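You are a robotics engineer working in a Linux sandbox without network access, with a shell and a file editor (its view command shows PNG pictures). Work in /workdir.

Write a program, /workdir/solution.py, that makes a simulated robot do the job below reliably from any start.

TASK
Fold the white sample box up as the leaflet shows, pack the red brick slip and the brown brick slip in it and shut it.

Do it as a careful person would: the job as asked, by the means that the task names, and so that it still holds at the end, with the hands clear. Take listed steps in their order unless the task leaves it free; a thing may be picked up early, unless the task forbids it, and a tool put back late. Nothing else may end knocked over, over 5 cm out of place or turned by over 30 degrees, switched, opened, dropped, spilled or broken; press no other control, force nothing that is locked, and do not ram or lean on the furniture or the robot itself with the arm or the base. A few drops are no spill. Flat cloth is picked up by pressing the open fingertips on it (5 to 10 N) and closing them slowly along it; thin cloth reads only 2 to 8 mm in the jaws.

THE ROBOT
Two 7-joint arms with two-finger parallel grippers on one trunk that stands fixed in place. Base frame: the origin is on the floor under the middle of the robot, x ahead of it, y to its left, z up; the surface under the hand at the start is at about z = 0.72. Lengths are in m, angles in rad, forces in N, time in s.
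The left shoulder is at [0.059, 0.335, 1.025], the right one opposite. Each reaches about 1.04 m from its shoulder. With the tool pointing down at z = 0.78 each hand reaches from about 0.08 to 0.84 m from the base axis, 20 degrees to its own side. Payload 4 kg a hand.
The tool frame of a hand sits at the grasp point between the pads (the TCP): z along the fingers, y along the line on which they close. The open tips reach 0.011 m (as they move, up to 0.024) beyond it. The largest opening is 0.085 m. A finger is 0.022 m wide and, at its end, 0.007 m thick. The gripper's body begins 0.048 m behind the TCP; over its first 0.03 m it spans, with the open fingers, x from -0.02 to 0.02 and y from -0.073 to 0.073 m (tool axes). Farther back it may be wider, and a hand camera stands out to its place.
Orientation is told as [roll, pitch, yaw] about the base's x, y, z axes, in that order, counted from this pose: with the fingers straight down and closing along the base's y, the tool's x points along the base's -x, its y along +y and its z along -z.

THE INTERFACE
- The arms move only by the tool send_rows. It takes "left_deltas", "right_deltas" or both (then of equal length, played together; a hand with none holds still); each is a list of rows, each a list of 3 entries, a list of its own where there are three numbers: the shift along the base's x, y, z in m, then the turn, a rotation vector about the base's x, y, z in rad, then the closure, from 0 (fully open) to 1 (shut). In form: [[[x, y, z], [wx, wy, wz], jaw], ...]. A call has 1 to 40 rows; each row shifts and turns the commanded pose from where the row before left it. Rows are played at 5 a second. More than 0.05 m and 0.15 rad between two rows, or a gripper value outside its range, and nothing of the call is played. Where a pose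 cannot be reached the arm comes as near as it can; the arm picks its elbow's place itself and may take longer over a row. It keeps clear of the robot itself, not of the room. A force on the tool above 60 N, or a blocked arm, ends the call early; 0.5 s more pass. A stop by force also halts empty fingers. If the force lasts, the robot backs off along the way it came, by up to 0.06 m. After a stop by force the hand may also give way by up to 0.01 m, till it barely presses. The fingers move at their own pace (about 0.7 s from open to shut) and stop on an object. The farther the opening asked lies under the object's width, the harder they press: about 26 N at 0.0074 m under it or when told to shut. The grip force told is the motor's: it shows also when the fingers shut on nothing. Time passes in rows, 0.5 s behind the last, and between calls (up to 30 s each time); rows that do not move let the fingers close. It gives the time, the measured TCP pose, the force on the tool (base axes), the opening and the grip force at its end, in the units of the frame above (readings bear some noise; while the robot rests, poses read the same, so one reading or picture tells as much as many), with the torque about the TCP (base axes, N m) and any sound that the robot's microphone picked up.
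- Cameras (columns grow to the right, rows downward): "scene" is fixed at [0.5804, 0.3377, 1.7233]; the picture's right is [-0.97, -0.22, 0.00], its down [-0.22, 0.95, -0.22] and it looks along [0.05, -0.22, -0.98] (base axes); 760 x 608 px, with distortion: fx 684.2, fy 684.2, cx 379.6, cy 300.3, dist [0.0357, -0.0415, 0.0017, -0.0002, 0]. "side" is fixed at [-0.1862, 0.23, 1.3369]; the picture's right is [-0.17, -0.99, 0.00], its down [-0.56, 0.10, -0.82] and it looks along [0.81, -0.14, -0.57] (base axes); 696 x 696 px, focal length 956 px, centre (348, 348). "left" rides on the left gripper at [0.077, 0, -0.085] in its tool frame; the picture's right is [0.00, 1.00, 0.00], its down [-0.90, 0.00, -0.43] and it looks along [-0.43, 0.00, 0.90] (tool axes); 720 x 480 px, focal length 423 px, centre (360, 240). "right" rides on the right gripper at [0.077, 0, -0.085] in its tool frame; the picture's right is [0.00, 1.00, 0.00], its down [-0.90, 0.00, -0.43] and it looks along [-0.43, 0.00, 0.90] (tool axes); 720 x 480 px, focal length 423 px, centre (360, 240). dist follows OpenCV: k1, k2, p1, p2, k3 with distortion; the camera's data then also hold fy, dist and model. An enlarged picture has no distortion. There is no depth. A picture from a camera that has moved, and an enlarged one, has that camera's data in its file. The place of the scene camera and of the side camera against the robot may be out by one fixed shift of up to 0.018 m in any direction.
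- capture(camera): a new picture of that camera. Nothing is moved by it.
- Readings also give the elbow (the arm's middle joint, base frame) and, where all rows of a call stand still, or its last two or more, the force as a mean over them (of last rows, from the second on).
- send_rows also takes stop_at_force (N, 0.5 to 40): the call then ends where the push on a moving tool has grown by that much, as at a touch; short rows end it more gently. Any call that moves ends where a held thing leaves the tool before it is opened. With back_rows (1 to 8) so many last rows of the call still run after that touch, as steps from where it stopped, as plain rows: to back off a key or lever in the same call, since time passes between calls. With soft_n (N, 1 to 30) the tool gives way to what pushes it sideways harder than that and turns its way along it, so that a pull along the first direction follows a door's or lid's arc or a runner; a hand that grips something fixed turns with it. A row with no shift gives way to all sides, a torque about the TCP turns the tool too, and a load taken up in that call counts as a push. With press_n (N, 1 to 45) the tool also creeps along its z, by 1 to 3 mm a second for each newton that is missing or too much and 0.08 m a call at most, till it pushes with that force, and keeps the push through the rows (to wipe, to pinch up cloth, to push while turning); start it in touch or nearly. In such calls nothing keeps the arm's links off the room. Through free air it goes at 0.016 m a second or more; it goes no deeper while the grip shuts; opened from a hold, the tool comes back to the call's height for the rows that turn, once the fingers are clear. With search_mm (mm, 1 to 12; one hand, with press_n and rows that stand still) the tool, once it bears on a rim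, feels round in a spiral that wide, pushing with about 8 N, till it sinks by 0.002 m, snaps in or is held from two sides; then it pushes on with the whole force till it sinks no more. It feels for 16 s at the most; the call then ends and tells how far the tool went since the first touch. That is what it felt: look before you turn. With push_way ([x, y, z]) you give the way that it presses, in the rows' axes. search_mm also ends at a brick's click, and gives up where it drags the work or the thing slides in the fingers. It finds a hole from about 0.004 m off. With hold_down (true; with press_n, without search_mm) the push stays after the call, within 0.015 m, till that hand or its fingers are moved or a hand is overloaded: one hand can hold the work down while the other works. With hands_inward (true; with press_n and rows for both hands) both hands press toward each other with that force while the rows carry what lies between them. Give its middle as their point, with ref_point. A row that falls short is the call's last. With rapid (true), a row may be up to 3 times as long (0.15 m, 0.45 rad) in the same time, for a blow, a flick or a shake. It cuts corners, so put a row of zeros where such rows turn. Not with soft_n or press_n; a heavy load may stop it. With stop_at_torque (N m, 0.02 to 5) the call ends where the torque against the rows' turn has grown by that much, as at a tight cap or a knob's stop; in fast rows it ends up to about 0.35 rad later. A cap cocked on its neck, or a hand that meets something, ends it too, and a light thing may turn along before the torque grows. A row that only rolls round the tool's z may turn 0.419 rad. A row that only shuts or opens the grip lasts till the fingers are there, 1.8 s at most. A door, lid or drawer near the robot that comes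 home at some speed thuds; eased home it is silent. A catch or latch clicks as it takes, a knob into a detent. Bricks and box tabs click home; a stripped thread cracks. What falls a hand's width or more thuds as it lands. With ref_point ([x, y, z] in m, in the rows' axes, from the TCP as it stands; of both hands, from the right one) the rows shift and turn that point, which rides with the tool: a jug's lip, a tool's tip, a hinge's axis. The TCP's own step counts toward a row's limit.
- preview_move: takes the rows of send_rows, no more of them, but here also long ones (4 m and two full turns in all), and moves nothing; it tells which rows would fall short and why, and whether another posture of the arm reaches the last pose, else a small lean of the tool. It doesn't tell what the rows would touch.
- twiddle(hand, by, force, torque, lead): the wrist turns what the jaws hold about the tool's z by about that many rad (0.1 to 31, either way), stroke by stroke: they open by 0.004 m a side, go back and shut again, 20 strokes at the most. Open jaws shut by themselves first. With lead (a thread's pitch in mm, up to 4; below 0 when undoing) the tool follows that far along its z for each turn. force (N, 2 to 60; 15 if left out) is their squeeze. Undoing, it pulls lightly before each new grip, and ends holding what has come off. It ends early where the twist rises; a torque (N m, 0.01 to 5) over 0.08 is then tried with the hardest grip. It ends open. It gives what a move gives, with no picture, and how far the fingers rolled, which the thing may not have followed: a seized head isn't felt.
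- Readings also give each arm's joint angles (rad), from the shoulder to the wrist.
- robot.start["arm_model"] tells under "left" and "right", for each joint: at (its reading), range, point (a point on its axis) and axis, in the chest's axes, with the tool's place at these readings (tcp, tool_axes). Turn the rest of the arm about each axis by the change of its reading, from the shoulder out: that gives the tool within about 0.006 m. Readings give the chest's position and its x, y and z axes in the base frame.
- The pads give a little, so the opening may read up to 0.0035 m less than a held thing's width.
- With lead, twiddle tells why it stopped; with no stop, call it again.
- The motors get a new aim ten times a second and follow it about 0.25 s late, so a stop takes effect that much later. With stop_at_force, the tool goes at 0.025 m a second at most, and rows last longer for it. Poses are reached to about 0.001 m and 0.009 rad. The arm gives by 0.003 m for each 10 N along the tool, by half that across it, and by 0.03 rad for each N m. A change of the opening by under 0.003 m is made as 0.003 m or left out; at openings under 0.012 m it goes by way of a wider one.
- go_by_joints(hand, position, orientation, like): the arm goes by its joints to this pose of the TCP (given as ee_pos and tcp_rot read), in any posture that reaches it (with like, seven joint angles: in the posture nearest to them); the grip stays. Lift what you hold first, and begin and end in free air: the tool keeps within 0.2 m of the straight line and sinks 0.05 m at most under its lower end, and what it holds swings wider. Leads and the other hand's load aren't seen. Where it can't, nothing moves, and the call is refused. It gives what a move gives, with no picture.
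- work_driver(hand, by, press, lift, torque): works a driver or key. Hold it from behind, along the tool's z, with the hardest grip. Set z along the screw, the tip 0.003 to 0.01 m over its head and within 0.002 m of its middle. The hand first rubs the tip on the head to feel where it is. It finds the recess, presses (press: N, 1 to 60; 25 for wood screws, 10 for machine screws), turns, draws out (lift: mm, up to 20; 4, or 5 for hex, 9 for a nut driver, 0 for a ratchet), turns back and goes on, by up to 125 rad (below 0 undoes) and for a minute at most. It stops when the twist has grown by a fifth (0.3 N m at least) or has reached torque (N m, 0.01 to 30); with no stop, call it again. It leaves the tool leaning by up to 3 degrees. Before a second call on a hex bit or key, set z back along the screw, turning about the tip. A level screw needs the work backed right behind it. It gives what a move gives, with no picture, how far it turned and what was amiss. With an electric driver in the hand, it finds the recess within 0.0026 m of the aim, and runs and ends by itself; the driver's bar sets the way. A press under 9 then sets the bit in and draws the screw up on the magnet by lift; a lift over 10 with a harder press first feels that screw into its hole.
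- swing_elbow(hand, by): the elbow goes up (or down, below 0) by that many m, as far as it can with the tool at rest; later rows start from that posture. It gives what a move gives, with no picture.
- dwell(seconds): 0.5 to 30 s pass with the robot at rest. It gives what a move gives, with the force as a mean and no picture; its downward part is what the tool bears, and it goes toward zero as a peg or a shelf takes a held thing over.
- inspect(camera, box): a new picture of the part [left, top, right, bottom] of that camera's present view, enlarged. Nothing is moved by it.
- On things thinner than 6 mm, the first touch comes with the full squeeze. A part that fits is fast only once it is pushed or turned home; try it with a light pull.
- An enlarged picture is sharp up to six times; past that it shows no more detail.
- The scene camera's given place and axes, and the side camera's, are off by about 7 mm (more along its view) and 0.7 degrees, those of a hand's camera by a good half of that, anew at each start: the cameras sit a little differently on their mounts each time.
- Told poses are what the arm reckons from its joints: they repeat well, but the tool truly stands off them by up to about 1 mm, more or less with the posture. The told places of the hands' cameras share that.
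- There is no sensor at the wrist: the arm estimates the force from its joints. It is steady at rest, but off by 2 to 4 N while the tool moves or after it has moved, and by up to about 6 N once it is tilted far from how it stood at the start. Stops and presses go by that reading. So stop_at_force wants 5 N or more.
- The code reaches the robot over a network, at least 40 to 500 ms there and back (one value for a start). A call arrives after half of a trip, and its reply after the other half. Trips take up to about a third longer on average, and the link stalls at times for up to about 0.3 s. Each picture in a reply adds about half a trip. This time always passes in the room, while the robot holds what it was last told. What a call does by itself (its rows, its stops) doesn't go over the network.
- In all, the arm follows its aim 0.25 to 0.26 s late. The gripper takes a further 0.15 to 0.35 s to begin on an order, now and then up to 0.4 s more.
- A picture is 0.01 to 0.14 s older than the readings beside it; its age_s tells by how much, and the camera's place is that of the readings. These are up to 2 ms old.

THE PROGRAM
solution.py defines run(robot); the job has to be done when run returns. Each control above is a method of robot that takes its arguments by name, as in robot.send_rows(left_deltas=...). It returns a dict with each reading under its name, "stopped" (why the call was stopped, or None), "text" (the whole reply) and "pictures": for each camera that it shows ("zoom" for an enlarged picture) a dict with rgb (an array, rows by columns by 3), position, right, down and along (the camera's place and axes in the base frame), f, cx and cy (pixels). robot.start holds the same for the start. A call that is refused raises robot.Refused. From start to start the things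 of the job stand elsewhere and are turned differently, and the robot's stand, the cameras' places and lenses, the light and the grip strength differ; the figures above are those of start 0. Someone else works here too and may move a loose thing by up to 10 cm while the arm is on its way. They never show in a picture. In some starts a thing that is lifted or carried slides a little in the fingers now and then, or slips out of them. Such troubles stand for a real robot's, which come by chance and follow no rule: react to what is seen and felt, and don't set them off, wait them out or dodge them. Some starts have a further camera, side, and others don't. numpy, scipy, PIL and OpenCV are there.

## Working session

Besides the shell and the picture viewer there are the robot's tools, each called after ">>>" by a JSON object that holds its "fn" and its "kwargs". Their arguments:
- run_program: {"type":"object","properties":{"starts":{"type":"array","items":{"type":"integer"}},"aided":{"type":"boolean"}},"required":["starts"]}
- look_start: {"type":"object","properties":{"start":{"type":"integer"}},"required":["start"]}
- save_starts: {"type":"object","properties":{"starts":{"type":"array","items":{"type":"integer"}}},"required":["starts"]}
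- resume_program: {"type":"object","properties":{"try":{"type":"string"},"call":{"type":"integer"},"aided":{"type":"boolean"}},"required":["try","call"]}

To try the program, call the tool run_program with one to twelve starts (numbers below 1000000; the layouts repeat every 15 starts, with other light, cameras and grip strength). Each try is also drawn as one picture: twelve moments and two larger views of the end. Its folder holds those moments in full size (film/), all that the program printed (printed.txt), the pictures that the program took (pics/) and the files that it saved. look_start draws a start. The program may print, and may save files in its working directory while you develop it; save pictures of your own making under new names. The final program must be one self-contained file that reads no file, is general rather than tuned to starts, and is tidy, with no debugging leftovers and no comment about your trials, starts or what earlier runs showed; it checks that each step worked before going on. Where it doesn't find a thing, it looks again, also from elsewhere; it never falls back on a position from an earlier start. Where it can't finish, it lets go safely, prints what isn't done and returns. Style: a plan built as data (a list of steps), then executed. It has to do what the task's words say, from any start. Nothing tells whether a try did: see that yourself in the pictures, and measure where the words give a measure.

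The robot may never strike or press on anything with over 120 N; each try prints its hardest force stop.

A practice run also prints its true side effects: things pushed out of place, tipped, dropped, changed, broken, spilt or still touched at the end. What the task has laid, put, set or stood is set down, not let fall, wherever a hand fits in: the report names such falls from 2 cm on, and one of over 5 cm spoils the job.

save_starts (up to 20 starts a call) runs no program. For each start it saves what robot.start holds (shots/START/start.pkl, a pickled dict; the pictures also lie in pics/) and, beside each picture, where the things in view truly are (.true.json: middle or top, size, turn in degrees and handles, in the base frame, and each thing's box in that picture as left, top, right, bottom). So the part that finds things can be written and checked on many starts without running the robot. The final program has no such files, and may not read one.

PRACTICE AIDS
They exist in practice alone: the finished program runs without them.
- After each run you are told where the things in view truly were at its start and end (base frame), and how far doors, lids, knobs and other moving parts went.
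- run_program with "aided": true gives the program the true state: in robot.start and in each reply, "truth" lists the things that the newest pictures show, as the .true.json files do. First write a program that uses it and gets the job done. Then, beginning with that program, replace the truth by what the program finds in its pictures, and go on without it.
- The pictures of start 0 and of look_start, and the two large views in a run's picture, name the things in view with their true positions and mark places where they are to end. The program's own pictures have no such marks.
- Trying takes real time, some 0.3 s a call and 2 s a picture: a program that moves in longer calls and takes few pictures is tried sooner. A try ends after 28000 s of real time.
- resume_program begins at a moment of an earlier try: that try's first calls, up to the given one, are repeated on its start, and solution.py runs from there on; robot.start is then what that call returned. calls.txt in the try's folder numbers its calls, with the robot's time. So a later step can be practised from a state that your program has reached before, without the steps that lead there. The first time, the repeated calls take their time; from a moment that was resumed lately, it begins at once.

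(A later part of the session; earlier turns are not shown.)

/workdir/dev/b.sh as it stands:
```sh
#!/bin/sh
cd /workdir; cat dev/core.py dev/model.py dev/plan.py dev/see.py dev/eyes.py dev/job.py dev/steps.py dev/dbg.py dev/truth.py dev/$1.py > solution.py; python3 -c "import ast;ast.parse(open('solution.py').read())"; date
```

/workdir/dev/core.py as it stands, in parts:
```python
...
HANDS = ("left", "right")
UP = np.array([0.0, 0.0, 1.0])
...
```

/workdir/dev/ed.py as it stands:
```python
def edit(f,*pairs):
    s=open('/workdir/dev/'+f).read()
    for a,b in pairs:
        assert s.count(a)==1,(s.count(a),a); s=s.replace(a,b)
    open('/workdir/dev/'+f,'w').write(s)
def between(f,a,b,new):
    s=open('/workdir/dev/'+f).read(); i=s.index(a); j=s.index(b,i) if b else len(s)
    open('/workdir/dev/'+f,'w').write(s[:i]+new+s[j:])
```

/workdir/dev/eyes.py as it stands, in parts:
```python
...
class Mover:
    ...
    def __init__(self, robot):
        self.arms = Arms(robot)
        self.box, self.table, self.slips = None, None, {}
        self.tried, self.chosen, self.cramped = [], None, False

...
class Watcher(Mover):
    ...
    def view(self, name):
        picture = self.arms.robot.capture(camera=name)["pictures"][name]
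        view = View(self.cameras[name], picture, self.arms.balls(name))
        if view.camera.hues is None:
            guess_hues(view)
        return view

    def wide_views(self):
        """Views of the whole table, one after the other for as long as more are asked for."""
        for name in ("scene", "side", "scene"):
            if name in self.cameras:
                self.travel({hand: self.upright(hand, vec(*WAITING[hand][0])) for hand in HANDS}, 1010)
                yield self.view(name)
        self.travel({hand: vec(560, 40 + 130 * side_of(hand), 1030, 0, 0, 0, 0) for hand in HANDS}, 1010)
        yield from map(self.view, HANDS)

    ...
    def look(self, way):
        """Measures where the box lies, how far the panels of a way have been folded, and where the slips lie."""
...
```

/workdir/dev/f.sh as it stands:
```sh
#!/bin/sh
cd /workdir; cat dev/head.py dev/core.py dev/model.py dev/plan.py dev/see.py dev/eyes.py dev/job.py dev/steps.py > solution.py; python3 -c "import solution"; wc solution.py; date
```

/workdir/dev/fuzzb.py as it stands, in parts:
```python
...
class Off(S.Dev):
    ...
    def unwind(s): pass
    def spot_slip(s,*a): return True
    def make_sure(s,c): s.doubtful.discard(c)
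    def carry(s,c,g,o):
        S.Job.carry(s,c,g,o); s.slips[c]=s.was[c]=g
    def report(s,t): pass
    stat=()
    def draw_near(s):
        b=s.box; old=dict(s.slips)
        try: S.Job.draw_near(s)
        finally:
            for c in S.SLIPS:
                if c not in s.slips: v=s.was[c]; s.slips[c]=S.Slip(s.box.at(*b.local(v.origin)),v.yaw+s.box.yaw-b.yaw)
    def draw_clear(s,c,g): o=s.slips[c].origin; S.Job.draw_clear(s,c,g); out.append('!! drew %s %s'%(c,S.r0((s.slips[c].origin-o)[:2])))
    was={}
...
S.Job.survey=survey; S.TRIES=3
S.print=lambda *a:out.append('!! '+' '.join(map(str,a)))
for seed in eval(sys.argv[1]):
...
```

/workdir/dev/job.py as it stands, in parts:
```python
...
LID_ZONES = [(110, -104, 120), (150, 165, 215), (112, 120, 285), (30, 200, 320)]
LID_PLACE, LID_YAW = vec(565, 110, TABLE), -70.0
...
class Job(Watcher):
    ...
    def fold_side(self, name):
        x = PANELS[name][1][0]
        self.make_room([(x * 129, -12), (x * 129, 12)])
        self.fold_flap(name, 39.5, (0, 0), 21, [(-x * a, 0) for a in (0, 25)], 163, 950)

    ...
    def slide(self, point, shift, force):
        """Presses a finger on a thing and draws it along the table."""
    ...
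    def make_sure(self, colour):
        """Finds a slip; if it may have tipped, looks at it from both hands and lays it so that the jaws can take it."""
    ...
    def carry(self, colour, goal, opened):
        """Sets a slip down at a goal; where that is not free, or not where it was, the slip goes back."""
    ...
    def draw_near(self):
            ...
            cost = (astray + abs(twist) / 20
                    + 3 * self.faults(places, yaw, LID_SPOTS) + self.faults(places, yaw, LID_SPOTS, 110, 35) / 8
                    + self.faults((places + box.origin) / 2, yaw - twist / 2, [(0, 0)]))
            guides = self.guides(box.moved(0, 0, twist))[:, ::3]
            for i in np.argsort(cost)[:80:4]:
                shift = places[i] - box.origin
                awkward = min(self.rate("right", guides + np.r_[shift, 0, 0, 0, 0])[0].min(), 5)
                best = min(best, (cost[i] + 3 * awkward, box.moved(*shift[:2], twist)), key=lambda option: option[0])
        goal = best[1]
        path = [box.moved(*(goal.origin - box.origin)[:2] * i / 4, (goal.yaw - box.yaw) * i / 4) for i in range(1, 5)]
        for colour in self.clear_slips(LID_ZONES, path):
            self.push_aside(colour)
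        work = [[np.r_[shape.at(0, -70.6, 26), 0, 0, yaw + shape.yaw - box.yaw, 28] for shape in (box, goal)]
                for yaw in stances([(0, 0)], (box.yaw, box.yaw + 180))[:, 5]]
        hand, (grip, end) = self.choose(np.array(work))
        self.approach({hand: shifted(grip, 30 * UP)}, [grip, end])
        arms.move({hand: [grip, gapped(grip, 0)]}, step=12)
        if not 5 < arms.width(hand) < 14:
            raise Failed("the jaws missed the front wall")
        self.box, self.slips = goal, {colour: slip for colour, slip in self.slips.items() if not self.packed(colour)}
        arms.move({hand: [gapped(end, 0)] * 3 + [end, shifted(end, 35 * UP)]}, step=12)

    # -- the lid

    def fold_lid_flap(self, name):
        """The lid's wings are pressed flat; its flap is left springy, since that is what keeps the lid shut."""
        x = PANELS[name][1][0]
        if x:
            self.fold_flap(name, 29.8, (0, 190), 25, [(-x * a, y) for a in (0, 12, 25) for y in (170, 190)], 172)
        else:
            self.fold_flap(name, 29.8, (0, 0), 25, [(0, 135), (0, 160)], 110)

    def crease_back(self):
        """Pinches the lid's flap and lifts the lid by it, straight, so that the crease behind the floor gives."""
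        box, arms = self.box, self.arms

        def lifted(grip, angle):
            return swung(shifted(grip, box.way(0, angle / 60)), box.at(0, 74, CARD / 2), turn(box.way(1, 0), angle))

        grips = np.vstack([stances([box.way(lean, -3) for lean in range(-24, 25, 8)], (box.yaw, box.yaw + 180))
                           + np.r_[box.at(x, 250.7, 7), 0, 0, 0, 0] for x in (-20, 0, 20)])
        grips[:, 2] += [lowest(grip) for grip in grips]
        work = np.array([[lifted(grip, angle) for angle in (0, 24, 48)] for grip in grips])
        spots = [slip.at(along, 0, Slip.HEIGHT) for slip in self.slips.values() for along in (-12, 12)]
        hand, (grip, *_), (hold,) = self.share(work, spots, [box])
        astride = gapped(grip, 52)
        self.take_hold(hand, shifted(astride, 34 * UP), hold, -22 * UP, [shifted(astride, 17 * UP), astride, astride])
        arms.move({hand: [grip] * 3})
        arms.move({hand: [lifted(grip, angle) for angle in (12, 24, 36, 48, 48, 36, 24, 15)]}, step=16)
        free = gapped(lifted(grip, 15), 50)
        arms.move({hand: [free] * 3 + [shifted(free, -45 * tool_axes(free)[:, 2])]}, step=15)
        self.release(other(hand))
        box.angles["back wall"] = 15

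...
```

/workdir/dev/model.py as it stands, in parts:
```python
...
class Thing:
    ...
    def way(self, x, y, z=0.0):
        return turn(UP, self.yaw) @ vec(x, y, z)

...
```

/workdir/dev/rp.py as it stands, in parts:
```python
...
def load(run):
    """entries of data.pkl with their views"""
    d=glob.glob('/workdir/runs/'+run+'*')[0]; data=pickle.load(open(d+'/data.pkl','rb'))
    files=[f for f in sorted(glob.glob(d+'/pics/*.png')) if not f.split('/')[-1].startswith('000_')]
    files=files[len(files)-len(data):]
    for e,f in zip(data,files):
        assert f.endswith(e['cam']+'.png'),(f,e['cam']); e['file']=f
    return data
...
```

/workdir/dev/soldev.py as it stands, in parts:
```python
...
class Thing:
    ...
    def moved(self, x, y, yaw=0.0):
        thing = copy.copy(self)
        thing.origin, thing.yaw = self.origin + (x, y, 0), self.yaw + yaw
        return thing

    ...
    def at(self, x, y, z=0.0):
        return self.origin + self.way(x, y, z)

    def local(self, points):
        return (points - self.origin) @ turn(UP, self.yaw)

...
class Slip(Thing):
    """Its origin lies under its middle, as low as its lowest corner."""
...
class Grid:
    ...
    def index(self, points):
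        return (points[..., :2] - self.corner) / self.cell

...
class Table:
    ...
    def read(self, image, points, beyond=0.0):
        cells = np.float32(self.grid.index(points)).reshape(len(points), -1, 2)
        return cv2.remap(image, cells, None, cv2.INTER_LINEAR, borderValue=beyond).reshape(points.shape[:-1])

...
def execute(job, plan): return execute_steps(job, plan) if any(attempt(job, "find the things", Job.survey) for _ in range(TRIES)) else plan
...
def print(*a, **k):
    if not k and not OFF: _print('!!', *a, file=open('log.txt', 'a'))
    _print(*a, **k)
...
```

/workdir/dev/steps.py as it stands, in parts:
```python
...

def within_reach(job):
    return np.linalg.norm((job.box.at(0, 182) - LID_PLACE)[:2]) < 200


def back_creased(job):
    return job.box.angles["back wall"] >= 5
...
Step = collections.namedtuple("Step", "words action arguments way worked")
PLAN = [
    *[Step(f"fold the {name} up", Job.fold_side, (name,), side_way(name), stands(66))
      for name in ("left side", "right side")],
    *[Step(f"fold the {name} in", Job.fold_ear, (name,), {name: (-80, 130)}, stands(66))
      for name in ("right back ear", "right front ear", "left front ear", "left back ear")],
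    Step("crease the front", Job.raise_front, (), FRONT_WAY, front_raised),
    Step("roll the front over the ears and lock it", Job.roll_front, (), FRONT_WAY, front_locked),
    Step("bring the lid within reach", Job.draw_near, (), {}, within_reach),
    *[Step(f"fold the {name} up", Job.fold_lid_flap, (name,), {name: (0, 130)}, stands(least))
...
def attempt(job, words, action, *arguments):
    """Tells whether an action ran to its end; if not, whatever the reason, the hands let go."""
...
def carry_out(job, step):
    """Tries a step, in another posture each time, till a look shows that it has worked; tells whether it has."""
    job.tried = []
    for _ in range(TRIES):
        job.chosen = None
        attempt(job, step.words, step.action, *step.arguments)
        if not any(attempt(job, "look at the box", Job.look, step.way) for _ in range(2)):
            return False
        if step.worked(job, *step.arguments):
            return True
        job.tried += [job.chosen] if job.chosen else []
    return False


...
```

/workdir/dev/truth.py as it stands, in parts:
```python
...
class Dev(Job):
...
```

```bash
cd /workdir; python3 - <<'E'
p='dev/fuzzb.py'; s=open(p).read()
a=s.index("    def draw_near(s):"); b=s.index("    def draw_clear(s,c,g)")
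s=s[:a]+s[b:]
s=s.replace("s.slips[c]=s.was[c]=g\n","s.slips[c]=g; s.was[c]=(s.box.local(g.origin),g.yaw-s.box.yaw)\n")
s=s.replace("    def spot_slip(s,*a): return True\n","""    def spot_slip(s,c,*a):
        if c not in s.slips: s.slips[c]=S.Slip(s.box.at(*s.was[c][0]),s.was[c][1]+s.box.yaw)
        return True
""")
s=s.replace("out.append('!! '+' '.join(map(str,a)))","out.append('!! '+' '.join(map(str,a))[-150:])")
open(p,'w').write(s)
E
export OMP_NUM_THREADS=1;  python3 dev/fuzzb.py "[153,229,274,126,147]" 2>&1 | cut -c1-200 | head -30
(python3 dev/fuzzb.py "range(15,215)" > v/fz0.txt 2>&1 &) ; (python3 dev/fuzzb.py "range(215,415)" > v/fz1.txt 2>&1 &); sleep 500
```

```text
153 moves 1 [('b', '-', 7), ('r', '-', -28)] STUCK 
229 moves 3 [('r', '-', -35), ('b', 'M', 23)] STUCK 
 229 cpu 8 robot 487 end [613,48,-31]
  leaf box[622,11,-36] [151,195] 4 left 153 slips ['[487,-140]', '[651,-197]']
!! fold the right back ear in: the hands find no room
274 moves 1 [('b', '-', 5), ('r', 'M', 31)]  
126 moves 1 [('r', '-', -82), ('b', '-', 28)] STUCK 
147 moves 0 [('r', '-', -84), ('b', '-', 4)] STUCK 
```

```bash
cd /workdir; sleep 575; cat v/fz0.txt v/fz1.txt | grep -c moves
```

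```text
262
```

```bash
cd /workdir; sleep 570; cat v/fz0.txt v/fz1.txt | grep -c moves; cat v/fz0.txt v/fz1.txt | grep -c STUCK;  cat v/fz0.txt v/fz1.txt | grep '!!' | sed 's/\[.*//' | sort | uniq -c | sort -rn | head -30; cat v/fz0.txt v/fz1.txt | grep -B12 'not done' | grep -E 'cpu|leaf' | head
```

```text
400
11
      8 !! fold the right back ear in: the hands find no room
      6 !! fold the right side up: the hands find no room
      5 !! crease the back wall: the hands find no room
      1 !! roll the front over the ears and lock it: the hands find no room
      1 !! fold the right lid wing up: the hands find no room
```

```bash
cd /workdir; cat > dev/e11.py <<'E'
def park(job):
    job.make_sure("red"); job.carry("red", Slip(job.box.at(10, -152), job.box.yaw), 66)
def nudge(job):
    s = job.slips["red"]; shift = job.box.way(0, -117 - job.box.local(s.origin)[1])
    job.slide(s.origin + 20 * UP, shift, 14); job.slips["red"] = s.moved(*shift[:2])
def run(robot):
    J = Dev(robot); LID_ZONES[:] = [(700, -700, 700)]
    plan = PLAN[:8] + [Step("park", park, (), {}, lambda job: True), Step("nudge", nudge, (), {}, lambda job: True)] + PLAN[8:]
    print('left:', [s[0] for s in execute(J, plan)][:1])
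E
dev/b.sh e11
```

```text
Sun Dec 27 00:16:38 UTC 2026
```

>>> {"fn": "run_program", "kwargs": {"starts": [4245,4259], "aided": true}}

```text
start 4245: the program ran to its end; ended at 475 s after 220 calls; force stops 0; side effects: none; picture: runs/086_start4245/film.png
truly, at the start (base frame, m): white sample box middle [0.588, 0.101, 0.721], turned -33.0 degrees; red brick slip middle [0.321, 0.01, 0.73], turned -124.0 degrees; white sample box inside top [0.589, 0.103, 0.723], turned -33.0 degrees; brown brick slip middle [0.49, -0.16, 0.73], turned 125.0 degrees; white sample box left back ear middle [0.554, 0.234, 0.721], turned to 0.0 degrees (shut 90.0, open 0.0); white sample box left side middle [0.503, 0.156, 0.721], turned to 0.0 degrees (shut 90.0, open 0.0); white sample box left lid wing middle [0.612, 0.306, 0.721], turned to 0.0 degrees (shut 90.0, open 0.0); white sample box back wall middle [0.639, 0.18, 0.721], turned to -0.0 degrees (shut 90.0, open 0.0); white sample box left front ear middle [0.452, 0.076, 0.721], turned to 0.0 degrees (shut 90.0, open 0.0); white sample box inner wall middle [0.512, -0.016, 0.721], turned to 0.0 degrees (shut 90.0, open 0.0); white sample box right front ear middle [0.621, -0.033, 0.721], turned to 0.0 degrees (shut 90.0, open 0.0); white sample box wall top middle [0.525, 0.003, 0.721], turned to 0.0 degrees (shut 90.0, open 0.0); white sample box lid middle [0.687, 0.254, 0.721], turned to 0.0 degrees (shut 90.0, open 0.0); white sample box front wall middle [0.537, 0.022, 0.721], turned to -0.0 degrees (shut 90.0, open 0.0); white sample box right back ear middle [0.723, 0.124, 0.721], turned to 0.0 degrees (shut 90.0, open 0.0); white sample box right side middle [0.673, 0.046, 0.721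], turned to 0.0 degrees (shut 90.0, open 0.0)
truly, at the end (base frame, m): white sample box middle [0.582, 0.105, 0.721], turned -36.0 degrees; red brick slip middle [0.562, 0.134, 0.733], turned -127.0 degrees; white sample box inside top [0.583, 0.106, 0.723], turned -36.0 degrees; brown brick slip middle [0.614, 0.091, 0.733], turned 54.0 degrees; white sample box wall top middle [0.54, 0.047, 0.76], turned to 91.3 degrees (shut 90.0, open 0.0); white sample box front wall middle [0.538, 0.044, 0.741], turned to 89.2 degrees (shut 90.0, open 0.0); white sample box inner wall middle [0.542, 0.05, 0.741], turned to 87.7 degrees (shut 90.0, open 0.0); white sample box left front ear middle [0.493, 0.081, 0.741], turned to 89.5 degrees (shut 90.0, open 0.0); white sample box right front ear middle [0.586, 0.013, 0.741], turned to 89.5 degrees (shut 90.0, open 0.0); white sample box lid flap middle [0.739, 0.32, 0.721], turned to -0.0 degrees (shut 90.0, open 0.0); white sample box lid middle [0.689, 0.252, 0.721], turned to -0.0 degrees (shut 90.0, open 0.0); white sample box left side middle [0.516, 0.153, 0.741], turned to 89.5 degrees (shut 90.0, open 0.0); white sample box right side middle [0.647, 0.056, 0.741], turned to 89.5 degrees (shut 90.0, open 0.0); white sample box left lid wing middle [0.617, 0.308, 0.722], turned to 0.0 degrees (shut 90.0, open 0.0); white sample box right lid wing middle [0.765, 0.2, 0.721], turned to -0.0 degrees (shut 90.0, open 0.0); white sample box left back ear middle [0.577, 0.199, 0.741], turned to 83.7 degrees (shut 90.0, open 0.0)
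truly, parts that move: white sample box left back ear turns from 90 (shut) to 0 (open) degrees: 0 at the start, -56.4 to 161.5 on the way, 83.7 at the end; white sample box left side turns from 90 (shut) to 0 (open) degrees: 0 at the start, 0 to 155.4 on the way, 89.5 at the end; white sample box left lid wing turns from 90 (shut) to 0 (open) degrees: 0 at the start, 0 to 0 on the way, 0 at the end; white sample box back wall turns from 90 (shut) to 0 (open) degrees: -0 at the start, -0.5 to 0.3 on the way, 0 at the end; white sample box left front ear turns from 90 (shut) to 0 (open) degrees: 0 at the start, -56.5 to 152.7 on the way, 89.5 at the end; white sample box inner wall turns from 90 (shut) to 0 (open) degrees: 0 at the start, 0 to 128.1 on the way, 87.7 at the end; white sample box right front ear turns from 90 (shut) to 0 (open) degrees: 0 at the start, -76.4 to 155 on the way, 89.5 at the end; white sample box wall top turns from 90 (shut) to 0 (open) degrees: 0 at the start, 0 to 93 on the way, 91.3 at the end
bring the lid within reach: the hands find no free way
fold the right lid wing up: the hands find no room
fold the right lid wing up: the hands find no room
fold the right lid wing up: the hands find no room
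fold the right lid wing up: the hands find no room
fold the right lid wing up: the hands find no room
left: ['fold the right lid wing up']

start 4259: the program ran to its end; ended at 670 s after 312 calls; force stops 0; side effects: none; picture: runs/086_start4259/film.png
truly, at the start (base frame, m): white sample box middle [0.623, 0.17, 0.721], turned -52.0 degrees; red brick slip middle [0.441, 0.029, 0.73], turned -149.0 degrees; white sample box inside top [0.625, 0.171, 0.723], turned -52.0 degrees; brown brick slip middle [0.747, -0.057, 0.73], turned 30.0 degrees; white sample box left side middle [0.561, 0.25, 0.721], turned to 0.0 degrees (shut 90.0, open 0.0); white sample box left back ear middle [0.635, 0.306, 0.721], turned to 0.0 degrees (shut 90.0, open 0.0); white sample box left front ear middle [0.486, 0.191, 0.721], turned to 0.0 degrees (shut 90.0, open 0.0); white sample box left lid wing middle [0.713, 0.356, 0.721], turned to 0.0 degrees (shut 90.0, open 0.0); white sample box back wall middle [0.697, 0.227, 0.721], turned to -0.0 degrees (shut 90.0, open 0.0); white sample box front wall middle [0.549, 0.112, 0.721], turned to -0.0 degrees (shut 90.0, open 0.0); white sample box lid middle [0.767, 0.282, 0.721], turned to 0.0 degrees (shut 90.0, open 0.0); white sample box wall top middle [0.531, 0.098, 0.721], turned to 0.0 degrees (shut 90.0, open 0.0); white sample box inner wall middle [0.513, 0.084, 0.721], turned to 0.0 degrees (shut 90.0, open 0.0); white sample box right side middle [0.685, 0.09, 0.721], turned to 0.0 degrees (shut 90.0, open 0.0); white sample box right back ear middle [0.759, 0.147, 0.721], turned to 0.0 degrees (shut 90.0, open 0.0); white sample box lid flap middle [0.834, 0.333, 0.721], turned to 0.0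 degrees (shut 90.0, open 0.0)
truly, at the end (base frame, m): white sample box middle [0.484, 0.021, 0.721], turned -45.0 degrees; red brick slip middle [0.459, 0.045, 0.733], turned -136.0 degrees; white sample box inside top [0.485, 0.022, 0.723], turned -45.0 degrees; brown brick slip middle [0.513, 0.002, 0.733], turned 46.0 degrees; white sample box wall top middle [0.433, -0.029, 0.761], turned to 88.6 degrees (shut 90.0, open 0.0); white sample box lid flap middle [0.439, -0.023, 0.746], turned to 86.2 degrees (shut 90.0, open 0.0); white sample box front wall middle [0.431, -0.032, 0.741], turned to 89.2 degrees (shut 90.0, open 0.0); white sample box inner wall middle [0.436, -0.027, 0.741], turned to 90.3 degrees (shut 90.0, open 0.0); white sample box right front ear middle [0.474, -0.07, 0.741], turned to 89.5 degrees (shut 90.0, open 0.0); white sample box left front ear middle [0.393, 0.012, 0.741], turned to 89.5 degrees (shut 90.0, open 0.0); white sample box lid middle [0.489, 0.026, 0.761], turned to 92.9 degrees (shut 90.0, open 0.0); white sample box left back ear middle [0.493, 0.113, 0.741], turned to 89.2 degrees (shut 90.0, open 0.0); white sample box left lid wing middle [0.433, 0.079, 0.746], turned to 90.1 degrees (shut 90.0, open 0.0); white sample box left side middle [0.427, 0.079, 0.741], turned to 89.5 degrees (shut 90.0, open 0.0); white sample box right lid wing middle [0.541, -0.031, 0.746], turned to 92.2 degrees (shut 90.0, open 0.0); white sample box back wall middle [0.538, 0.073, 0.741], turned to 86.7 degrees (shut 90.0, open 0.0)
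truly, parts that move: white sample box left side turns from 90 (shut) to 0 (open) degrees: 0 at the start, 0 to 160.9 on the way, 89.5 at the end; white sample box left back ear turns from 90 (shut) to 0 (open) degrees: 0 at the start, -76.7 to 161.7 on the way, 89.2 at the end; white sample box left front ear turns from 90 (shut) to 0 (open) degrees: 0 at the start, -76.7 to 150.4 on the way, 89.5 at the end; white sample box left lid wing turns from 90 (shut) to 0 (open) degrees: 0 at the start, 0 to 172 on the way, 90.1 at the end; white sample box back wall turns from 90 (shut) to 0 (open) degrees: -0 at the start, -0.9 to 90.6 on the way, 86.7 at the end; white sample box front wall turns from 90 (shut) to 0 (open) degrees: -0 at the start, -0.1 to 90.8 on the way, 89.2 at the end; white sample box lid turns from 90 (shut) to 0 (open) degrees: 0 at the start, -0.2 to 92.9 on the way, 92.9 at the end; white sample box wall top turns from 90 (shut) to 0 (open) degrees: 0 at the start, 0 to 93.5 on the way, 88.6 at the end
left: []
```

```bash
cd /workdir; sed -n '/== nudge/,/== fold the right lid wing/p' runs/086_start4245/log.txt | cut -c1-170 | grep -v '~ locate' | head -70; echo; sed -n '/== nudge/,/== fold the right lid wing/p' runs/086_start4259/log.txt | cut -c1-170 | grep -E 'choose|tilted|LOOK|!!|slide'
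```

```text
== nudge (call 153)
  choose slide left [508,-29,743,0,0,0] [528,0,743,0,0,0]
 #154 t=352 travel:1014 l[12,-152,95] F[0,0,1] w0 r[150,-375,289] F[3,2,-1] w0 room 89 
 #156 t=354 approach:1165 l[12,-152,36] F[-1,1,1] w0 r[150,-375,289] F[3,2,-1] w0  
 #157 t=358 slide:1490 l[12,-116,36] F[-1,-1,-0] w0 r[150,-375,290] F[3,1,-1] w0  
 #158 t=361 travel:1014 l[-48,134,210] F[0,0,2] w0 r[-50,-173,211] F[0,0,-1] w0 room 89 
LOOK t=361 box[585,103,-36] err[1.3,0.3] 0.5 wt=91-11 iw=88+11 brown[76,-267] e3 red[10,-117] e2
== bring the lid within reach (call 160)
  choose slide left [526,2,743,0,0,0] [512,-19,743,0,0,0]
 #161 t=368 travel:1014 l[9,-117,95] F[1,-1,1] w0 r[150,-375,289] F[1,-1,-2] w0 room 89 
 #163 t=370 approach:1165 l[10,-117,36] F[2,2,1] w0 r[150,-375,289] F[0,-1,-1] w0  
 #164 t=374 slide:1490 l[11,-142,36] F[0,1,2] w0 r[150,-375,289] F[0,-1,-1] w0  
 #165 t=377 travel:1014 l[-86,-58,150] F[1,1,0] w0 r[-14,-314,150] F[0,1,-2] w0 room 88 
  tilted red [9,-148,13] [180,0,0] true [9,-148,10] yaw -1 tilt 0
  choose grasp left [508,-24,726,0,0,-36] [565,124,723,0,0,-125]
 #168 t=383 travel:1014 l[10,-149,96] F[1,1,-0] w66 r[150,-376,291] F[1,1,0] w0 room 89 
 #170 t=385 grasp:1595 l[15,-146,34] F[0,0,0] w66 r[150,-376,291] F[2,1,-1] w0  
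 #171 t=387 lower:222 l[15,-146,6] F[1,2,-1] w66 r[150,-376,291] F[2,1,-1] w0  
 #172 t=389 grasp:1597 l[14,-147,4] F[-1,1,3] w50 r[150,-376,291] F[2,1,-1] w0  
 #173 t=394 carry:1607 l[-30,5,47] F[0,2,-1] w50 r[150,-376,290] F[2,0,-1] w0  
  [176] stopped in row 10 (left hand): the force on the tool changed by as much as was asked; the commanded pose now lies on the row's line, as far along as the tool got
 #176 t=398 lower:222 l[-30,6,7] F[0,0,-0] w50 r[150,-376,291] F[2,0,0] w0  
  [177] stopped in row 2 (left hand): the force on the tool changed by as much as was asked; the commanded pose now lies on the row's line, as far along as the tool got
 #177 t=399 lower:222 l[-30,6,7] F[1,1,-0] w50 r[150,-376,291] F[2,0,-1] w0  
 #178 t=402 carry:1619 l[-29,6,61] F[0,0,1] w56 r[150,-376,290] F[2,0,-1] w0  
  [179] left hand out of reach, approached as far as the arm can: row 1
 #180 t=408 travel:1014 l[-364,327,300] F[-1,1,0] w0 r[149,-375,289] F[1,1,-1] w0 room 88 
  choose push_aside left [621,84,730,0,0,-125] [616,87,730,0,0,-125]
 #182 t=412 travel:1014 l[38,5,95] F[0,1,1] w14 r[150,-376,290] F[1,1,-1] w0 room 89 
 #184 t=414 approach:1165 l[38,5,54] F[-2,0,-0] w14 r[150,-376,290] F[2,1,-1] w0  
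 #185 t=417 push_aside:1642 l[32,6,55] F[0,0,0] w50 r[150,-376,290] F[2,1,-1] w0  X=582
  choose grasp right [493,-160,724,0,0,124] [614,89,723,0,0,55]
 #186 t=421 travel:1014 l[-305,196,200] F[1,1,1] w0 r[76,-268,94] F[1,2,-1] w66 room 88 
 #188 t=422 grasp:1595 l[-306,196,200] F[1,1,1] w0 r[77,-269,32] F[0,1,-0] w66  
 #189 t=424 lower:222 l[-306,196,200] F[1,1,1] w0 r[77,-269,4] F[2,0,-0] w66  
 #190 t=426 grasp:1597 l[-306,196,200] F[1,1,1] w0 r[77,-269,1] F[1,2,-0] w50  
 #191 t=431 carry:1607 l[-305,196,201] F[0,1,0] w0 r[29,5,48] F[1,1,-3] w50  
  [194] stopped in row 10 (right hand): the force on the tool changed by as much as was asked; the commanded pose now lies on the row's line, as far along as the tool got
 #194 t=435 lower:222 l[-306,196,200] F[0,1,1] w0 r[29,5,4] F[2,2,1] w50  Y=105
 #195 t=438 carry:1619 l[-306,196,200] F[0,1,1] w0 r[29,5,59] F[1,1,-2] w56  
!! bring the lid within reach: the hands find no free way
 #196 t=440 let_go:1848 l[-306,196,200] F[0,1,1] w0 r[29,5,58] F[3,1,-0] w68  
 #197 t=443 let_go:1850 l[-307,196,201] F[-1,1,0] w0 r[28,5,109] F[2,1,-2] w68  
 #198 t=447 travel:1014 l[-47,134,211] F[0,1,-0] w0 r[72,-86,210] F[2,1,0] w0 room 48 
LOOK t=447 box[582,105,-36] err[0.6,0.1] -0.3 wt=91-11 iw=88+11 red[-33,12] e1 brown[33,8] e1
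== fold the right lid wing up (call 200)

  choose slide left [516,63,743,0,0,30] [543,83,743,0,0,30]
 #175 t=396 slide:1490 l[9,-117,35] F[1,2,-2] w0 r[274,-385,289] F[0,-1,-0] w0  
LOOK t=399 box[633,161,-53] err[-1.3,-1.7] 0.2 wt=92-13 iw=87+13 brown[243,-41] e2 red[-37,-140] e0
  choose grasp left [497,106,726,0,0,-50] [617,188,723,0,0,37]
  choose push_aside left [658,134,730,0,0,37] [655,138,730,0,0,37]
  choose grasp right [745,-58,727,-14,-8,30] [653,140,726,-13,-10,37]
  choose draw_near left [575,118,746,0,0,-53] [443,-31,746,0,0,-43]
LOOK t=479 box[488,25,-43] err[-1.1,-3.2] 0.3 wt=89-10 iw=90+10 red[-35,1] e1 brown[34,8] e2
```

```bash
cd /workdir; sed -n '/== park/,/== bring the lid/p' runs/086_start4259/log.txt | cut -c1-170 | grep -v '~ locate' | head -40; python3 - <<'E'
import pickle
D=pickle.load(open('runs/086_start4259/data.pkl','rb')); last=None
for d in D:
    r=d['slips']['red']
    if r and r['centre']!=last: print(d['call'],d['by'][:2],r['centre'],r['yaw']); last=r['centre']
E
```

```text
== park (call 156)
  choose grasp right [418,3,724,0,0,-44] [517,60,720,0,0,-53]
  [157] right hand out of reach, approached as far as the arm can: row 1
  [158] left hand out of reach, approached as far as the arm can: row 1
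 #159 t=370 travel:1014 l[-427,133,300] F[1,1,-2] w0 r[-4,-265,94] F[-2,-1,-2] w66 room 113 
 #161 t=371 grasp:1595 l[-426,133,300] F[0,1,-1] w0 r[-4,-264,32] F[-1,-1,0] w66  
 #162 t=373 lower:222 l[-426,133,300] F[0,1,-1] w0 r[-3,-265,4] F[-1,-2,0] w66  
 #163 t=375 grasp:1597 l[-426,133,300] F[0,1,-1] w0 r[-4,-265,1] F[-1,-1,0] w50  
 #164 t=378 carry:1607 l[-426,133,300] F[0,0,-1] w0 r[10,-151,8] F[0,-1,-2] w50  
 #167 t=380 lower:222 l[-426,133,300] F[0,0,-1] w0 r[11,-151,1] F[-2,-4,6] w50  
 #168 t=383 carry:1619 l[-426,133,300] F[-1,1,-1] w0 r[10,-151,51] F[0,1,-1] w66  
 #169 t=386 travel:1014 l[-155,19,210] F[0,1,-0] w0 r[28,-156,210] F[-1,-1,0] w0 room 116 
LOOK t=386 box[633,161,-53] err[-1.2,-1.6] 0.2 wt=92-13 iw=87+13 brown[243,-41] e2 red[9,-150] e2
== nudge (call 171)
  choose slide left [516,63,743,0,0,30] [543,83,743,0,0,30]
 #172 t=390 travel:1014 l[8,-150,94] F[0,1,-1] w0 r[274,-385,289] F[0,0,-1] w0 room 74 
 #174 t=392 approach:1165 l[9,-150,35] F[1,2,0] w0 r[274,-385,289] F[0,0,-0] w0  
 #175 t=396 slide:1490 l[9,-117,35] F[1,2,-2] w0 r[274,-385,289] F[0,-1,-0] w0  
 #176 t=399 travel:1014 l[-155,20,211] F[0,0,-0] w0 r[26,-155,210] F[-1,-1,-1] w0 room 74 
LOOK t=399 box[633,161,-53] err[-1.3,-1.7] 0.2 wt=92-13 iw=87+13 brown[243,-41] e2 red[-37,-140] e0
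== bring the lid within reach (call 178)
3 ['wide_views', 'survey'] [0.441, 0.029, 0.73] -149.0
20 ['carry', 'clear_slips'] [0.418, 0.004, 0.737] 137.0
26 ['approach', 'slide'] [0.418, 0.004, 0.73] 137.0
165 ['carry', 'park'] [0.517, 0.061, 0.737] 128.0
166 ['carry', 'park'] [0.517, 0.061, 0.738] 128.0
170 ['overlook', 'look'] [0.518, 0.062, 0.73] 127.0
177 ['overlook', 'look'] [0.497, 0.106, 0.73] 130.0
186 ['carry', 'pack'] [0.613, 0.186, 0.774] -143.0
192 ['wide_views', '<genexpr>'] [0.613, 0.186, 0.733] -143.0
198 ['grasp', 'carry'] [0.61, 0.19, 0.733] -144.0
208 ['wide_views', '<genexpr>'] [0.608, 0.193, 0.733] -144.0
215 ['overlook', 'look'] [0.461, 0.048, 0.733] -133.0
228 ['overlook', 'look'] [0.459, 0.05, 0.733] -133.0
242 ['overlook', 'look'] [0.461, 0.05, 0.733] -135.0
256 ['overlook', 'look'] [0.464, 0.05, 0.733] -136.0
270 ['overlook', 'look'] [0.46, 0.046, 0.733] -136.0
311 ['overlook', 'look'] [0.459, 0.045, 0.733] -136.0
```

```bash
cd /workdir; python3 - <<'E'
import sys; sys.path.insert(0,'dev')
from ed import *
edit('eyes.py',
('''        """Views of the whole table, one after the other for as long as more are asked for."""
''','''        """Views of the whole table, one after the other for as long as more are asked for."""
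        level = None if self.table else 1010
'''),
("for hand in HANDS}, 1010)\n                yield self.view(name)","for hand in HANDS}, level)\n                yield self.view(name)"),
("for hand in HANDS}, 1010)\n        yield from","for hand in HANDS}, level)\n        yield from"),
("        self.box, self.table, self.slips = None, None, {}\n","        self.box, self.goal, self.table, self.slips = None, None, None, {}\n"))
edit('job.py',
("        goal = best[1]\n","        goal = self.goal = best[1]\n"),
('''    # -- the lid

''','''    def lies_near(self):
        return np.linalg.norm(self.box.at(0, 182) - self.goal.at(0, 182)) < 50

    def keep_near(self):
        if not self.lies_near():
            self.draw_near()
            self.look({})

    # -- the lid

'''),
('''        x = PANELS[name][1][0]
        if x:
''','''        self.keep_near()
        x = PANELS[name][1][0]
        if x:
'''),
('''so that the crease behind the floor gives."""
''','''so that the crease behind the floor gives."""
        self.keep_near()
'''))
edit('steps.py',
('''def within_reach(job):
    return np.linalg.norm((job.box.at(0, 182) - LID_PLACE)[:2]) < 200


''',''),
("{}, within_reach)","{}, Job.lies_near)"),
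('''        attempt(job, step.words, step.action, *step.arguments)
''','''        ran = attempt(job, step.words, step.action, *step.arguments)
'''),
("        if step.worked(job, *step.arguments):\n","        if (ran or step.way) and step.worked(job, *step.arguments):\n"),
('''    """Tries a step, in another posture each time, till a look shows that it has worked; tells whether it has."""
''','''    """Tries a step, in another posture each time, till a look shows that it has worked; tells whether it has.

    A fold may have worked though it was cut short; any other step has to run to its end.
    """
'''))
E
sed -n '/def survey/,/def spot_slip/p' dev/eyes.py | head -8; cat dev/core.py | sed -n 95,241p
```

```text
    def survey(self):
        """Finds the flat box, the table and the slips, and learns from far and near views how the cameras sit."""
        for camera in self.cameras.values():
            camera.error = np.zeros(6)
        for wide in self.wide_views():
            score, rough = find_box(wide, Box(vec(550, 50, TABLE), 0), 350, range(-180, 180, 6))
            if score > 0.3:
                break
    corners = tip_corners(pose)
    low = corners[:, 2].argmin()
    edge = max(corners[[low ^ 1, low ^ 2]] - corners[low], key=lambda edge: abs(edge @ across) / (edge[2] + 0.5))
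    return sorted([corners[low], corners[low] + edge], key=lambda end: end @ across)


def placed(pose, point):
    return np.r_[point, pose[3:]]


def shifted(pose, by):
    return placed(pose, pose[:3] + by)


def gapped(pose, gap):
    return np.r_[pose[:6], gap]


def jaws_only(pose, gap):
    """The hand stays where it is; a row that does no more than this waits for the fingers."""
    return gapped(shifted(pose, tool_axes(pose)[:, 2] * (finger_length(gap) - finger_length(pose[6]))), gap)


class Arms:
    """Moves the hands along lists of poses and keeps what they last read."""

    def __init__(self, robot):
        self.robot = robot
        self.reply = robot.start
        self.aim, self.clicks = {}, 0
        self.settle(*HANDS)

    def pose(self, hand):
        axes = Rotation.from_euler("xyz", self.reply[hand + "_tcp_rot"]).as_matrix() @ np.diag([-1.0, 1.0, -1.0])
        tcp = 1000 * vec(*self.reply[hand + "_ee_pos"])
        gap = self.aim[hand][6] if hand in self.aim else min(self.width(hand), OPEN)
        roll = np.degrees(self.reply[hand + "_joint angles"][6])
        near = self.aim[hand][5] if hand in self.aim else (-roll if hand == "left" else roll)
        return pose_of(tcp + axes[:, 2] * finger_length(gap), axes, near, gap)

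    def force(self, hand):
        return vec(*self.reply[hand + "_contact_force"])

    def width(self, hand):
        return 1000 * self.reply[hand + "_width"]

    def give(self, hand):
        """How far the finger ends yield to a force on them, in mm per N."""
        model = self.robot.start["arm_model"][hand]
        points, axes = np.array(model["point"] + [model["tcp"]]), unit(np.array(model["axis"]))
        for i, change in enumerate(vec(*self.reply[hand + "_joint angles"]) - model["at"]):
            rotation = turn(axes[i], np.degrees(change))
            points[i + 1:] = (points[i + 1:] - points[i]) @ rotation.T + points[i]
            axes[i + 1:] = axes[i + 1:] @ rotation.T
        along = tool_axes(self.aim[hand])[:, 2]
        levers = np.cross(axes, points[7] + along * finger_length(0) / 1000 - points[:7])
        return 1000 * levers.T @ (levers / JOINT_STIFFNESS[:, None]) + 0.25 * np.outer(along, along)

    def settle(self, *hands):
        """Counts further moves from where the hands stand."""
        for hand in hands:
            self.aim[hand] = self.pose(hand)

    @staticmethod
    def samples(start, ways, step):
        """The poses at the rows' ends; both hands come to their next goals together."""
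        poses = {hand: [start[hand]] for hand in ways}
        for goals in zip(*ways.values()):
            legs = [(poses[hand][-1], goal) for hand, goal in zip(ways, goals)]
            length = max(np.linalg.norm(tcp_of(b) - tcp_of(a)) for a, b in legs)
            angle = max(np.linalg.norm((b - a)[3:5]) + abs(b[5] - a[5]) for a, b in legs)
            count = int(np.ceil(max(length / step, angle / 8.3, 1e-3)))
            for hand, (a, b) in zip(ways, legs):
                poses[hand] += [a + (b - a) * (i + 1) / count for i in range(count)]
        return {hand: np.array(p) for hand, p in poses.items()}

    @staticmethod
    def rows(poses):
        axes = tool_axes(poses)
        shifts = np.diff(tcp_of(poses), axis=0) / 1000
        turns = Rotation.from_matrix(axes[1:] @ axes[:-1].transpose(0, 2, 1)).as_rotvec()
        jaws = np.clip(1 - poses[1:, 6] / OPEN, 0, 1)
        return [[s.tolist(), t.tolist(), float(j)] for s, t, j in zip(shifts, turns, jaws)]

    def move(self, ways, step=40.0, insist=3, **options):
        """Plays the ways of one hand or both, to their ends or to a touch that was asked for.

        insist: how often to go on where card has only slipped along between the jaws.
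        """
        poses = self.samples(self.aim, ways, step)
        count = max(len(p) for p in poses.values())
        for first in range(0, count - 1, 40):
            part = {hand: p[first:first + 41] for hand, p in poses.items()}
            self.reply = self.robot.send_rows(**{h + "_deltas": self.rows(p) for h, p in part.items()}, **options)
            self.aim.update({hand: p[-1] for hand, p in part.items()})
            self.clicks += self.reply["text"].count("click")
            stop = self.reply["stopped"] or ""
            if stop or "as far as the arm can" in self.reply["text"]:
                aim, row = dict(self.aim), re.search(r"row (\d+)", stop)
                self.settle(*(HANDS if stop else ways))
                if "stop_at_force" in options:
                    return
                if not insist or "left the tool" not in stop:
                    raise Failed(stop or "a hand could not get there")
                done = min(first + int(row.group(1)) if row else first + 40, count - 1)
                rest = {h: list(poses[h][done:]) if h in poses else [aim[h]] * (count - done) for h in HANDS}
                return self.move(rest, step * 1.01, insist - 1, **options)

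    def straighten(self, hand):
        """Takes the arm of an upright hand by its joints to the posture with the elbow on top."""
        line = self.aim[hand][:3] - SHOULDERS[hand]
        side, ahead = side_of(hand), np.degrees(np.arctan2(line[1], line[0]))
        like = np.radians([-side * ahead, 30, 0, 70, 0, 80, side * (ahead - self.aim[hand][5])])
        self.reply = self.robot.go_by_joints(hand=hand, position=list(self.reply[hand + "_ee_pos"]),
                                             orientation=list(self.reply[hand + "_tcp_rot"]), like=like.tolist())
        self.settle(hand)

    def raise_elbows(self, hands):
        """Swings elbows that have drifted to the side back on top, where the plans take them to be."""
        for hand in hands:
            top = posture(hand, self.pose(hand))[0][-1]
            if np.linalg.norm(1000 * vec(*self.reply[hand + "_elbow"]) - top) > 65:
                self.reply = self.robot.swing_elbow(hand=hand, by=0.15)

    def lower(self, hand, pose):
        """Lowers a hand to a pose, or till it bears on something; gives by how much it stays above the pose."""
        for _ in range(2):
            self.move({hand: [pose]}, step=5, stop_at_force=11)
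            if self.pose(hand)[2] < pose[2] + 6:
                break
        return self.pose(hand)[2] - pose[2]

    def balls(self, camera):
        """Centres and radii of balls that cover what a camera may see of the hands and arms as they stand."""
        balls = []
        for hand in HANDS:
            pose = self.pose(hand)
            centres = posture(hand, pose)[0][:len(BALLS)]
            if hand == camera:
                fingers = np.c_[centres, BALLS[:, 3] + 3][:2 * len(FINGER_BALLS)]
                balls += [fingers, (fingers[2:] + fingers[:-2]) / 2,
                          fingers[:2] + np.r_[tool_axes(pose) @ (6, 0, 8), -5]]
                continue
            elbow = 1000 * vec(*self.reply[hand + "_elbow"])
            arm = np.vstack([np.linspace(centres[WRIST_BALL], elbow, 7), np.linspace(elbow, SHOULDERS[hand], 9)])
            balls += [np.c_[centres, BALLS[:, 3] + 4], np.c_[arm, [62] * len(arm)]]
        return np.vstack(balls)
```

```bash
cd /workdir; dev/b.sh e2; cp solution.py dev/soldev.py; dev/b.sh e11; export OMP_NUM_THREADS=1; (python3 dev/fuzzb.py "list(range(15))+list(range(415,480))" > v/fz0.txt 2>&1 &)
```

```text
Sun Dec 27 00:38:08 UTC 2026
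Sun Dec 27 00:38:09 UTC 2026
```

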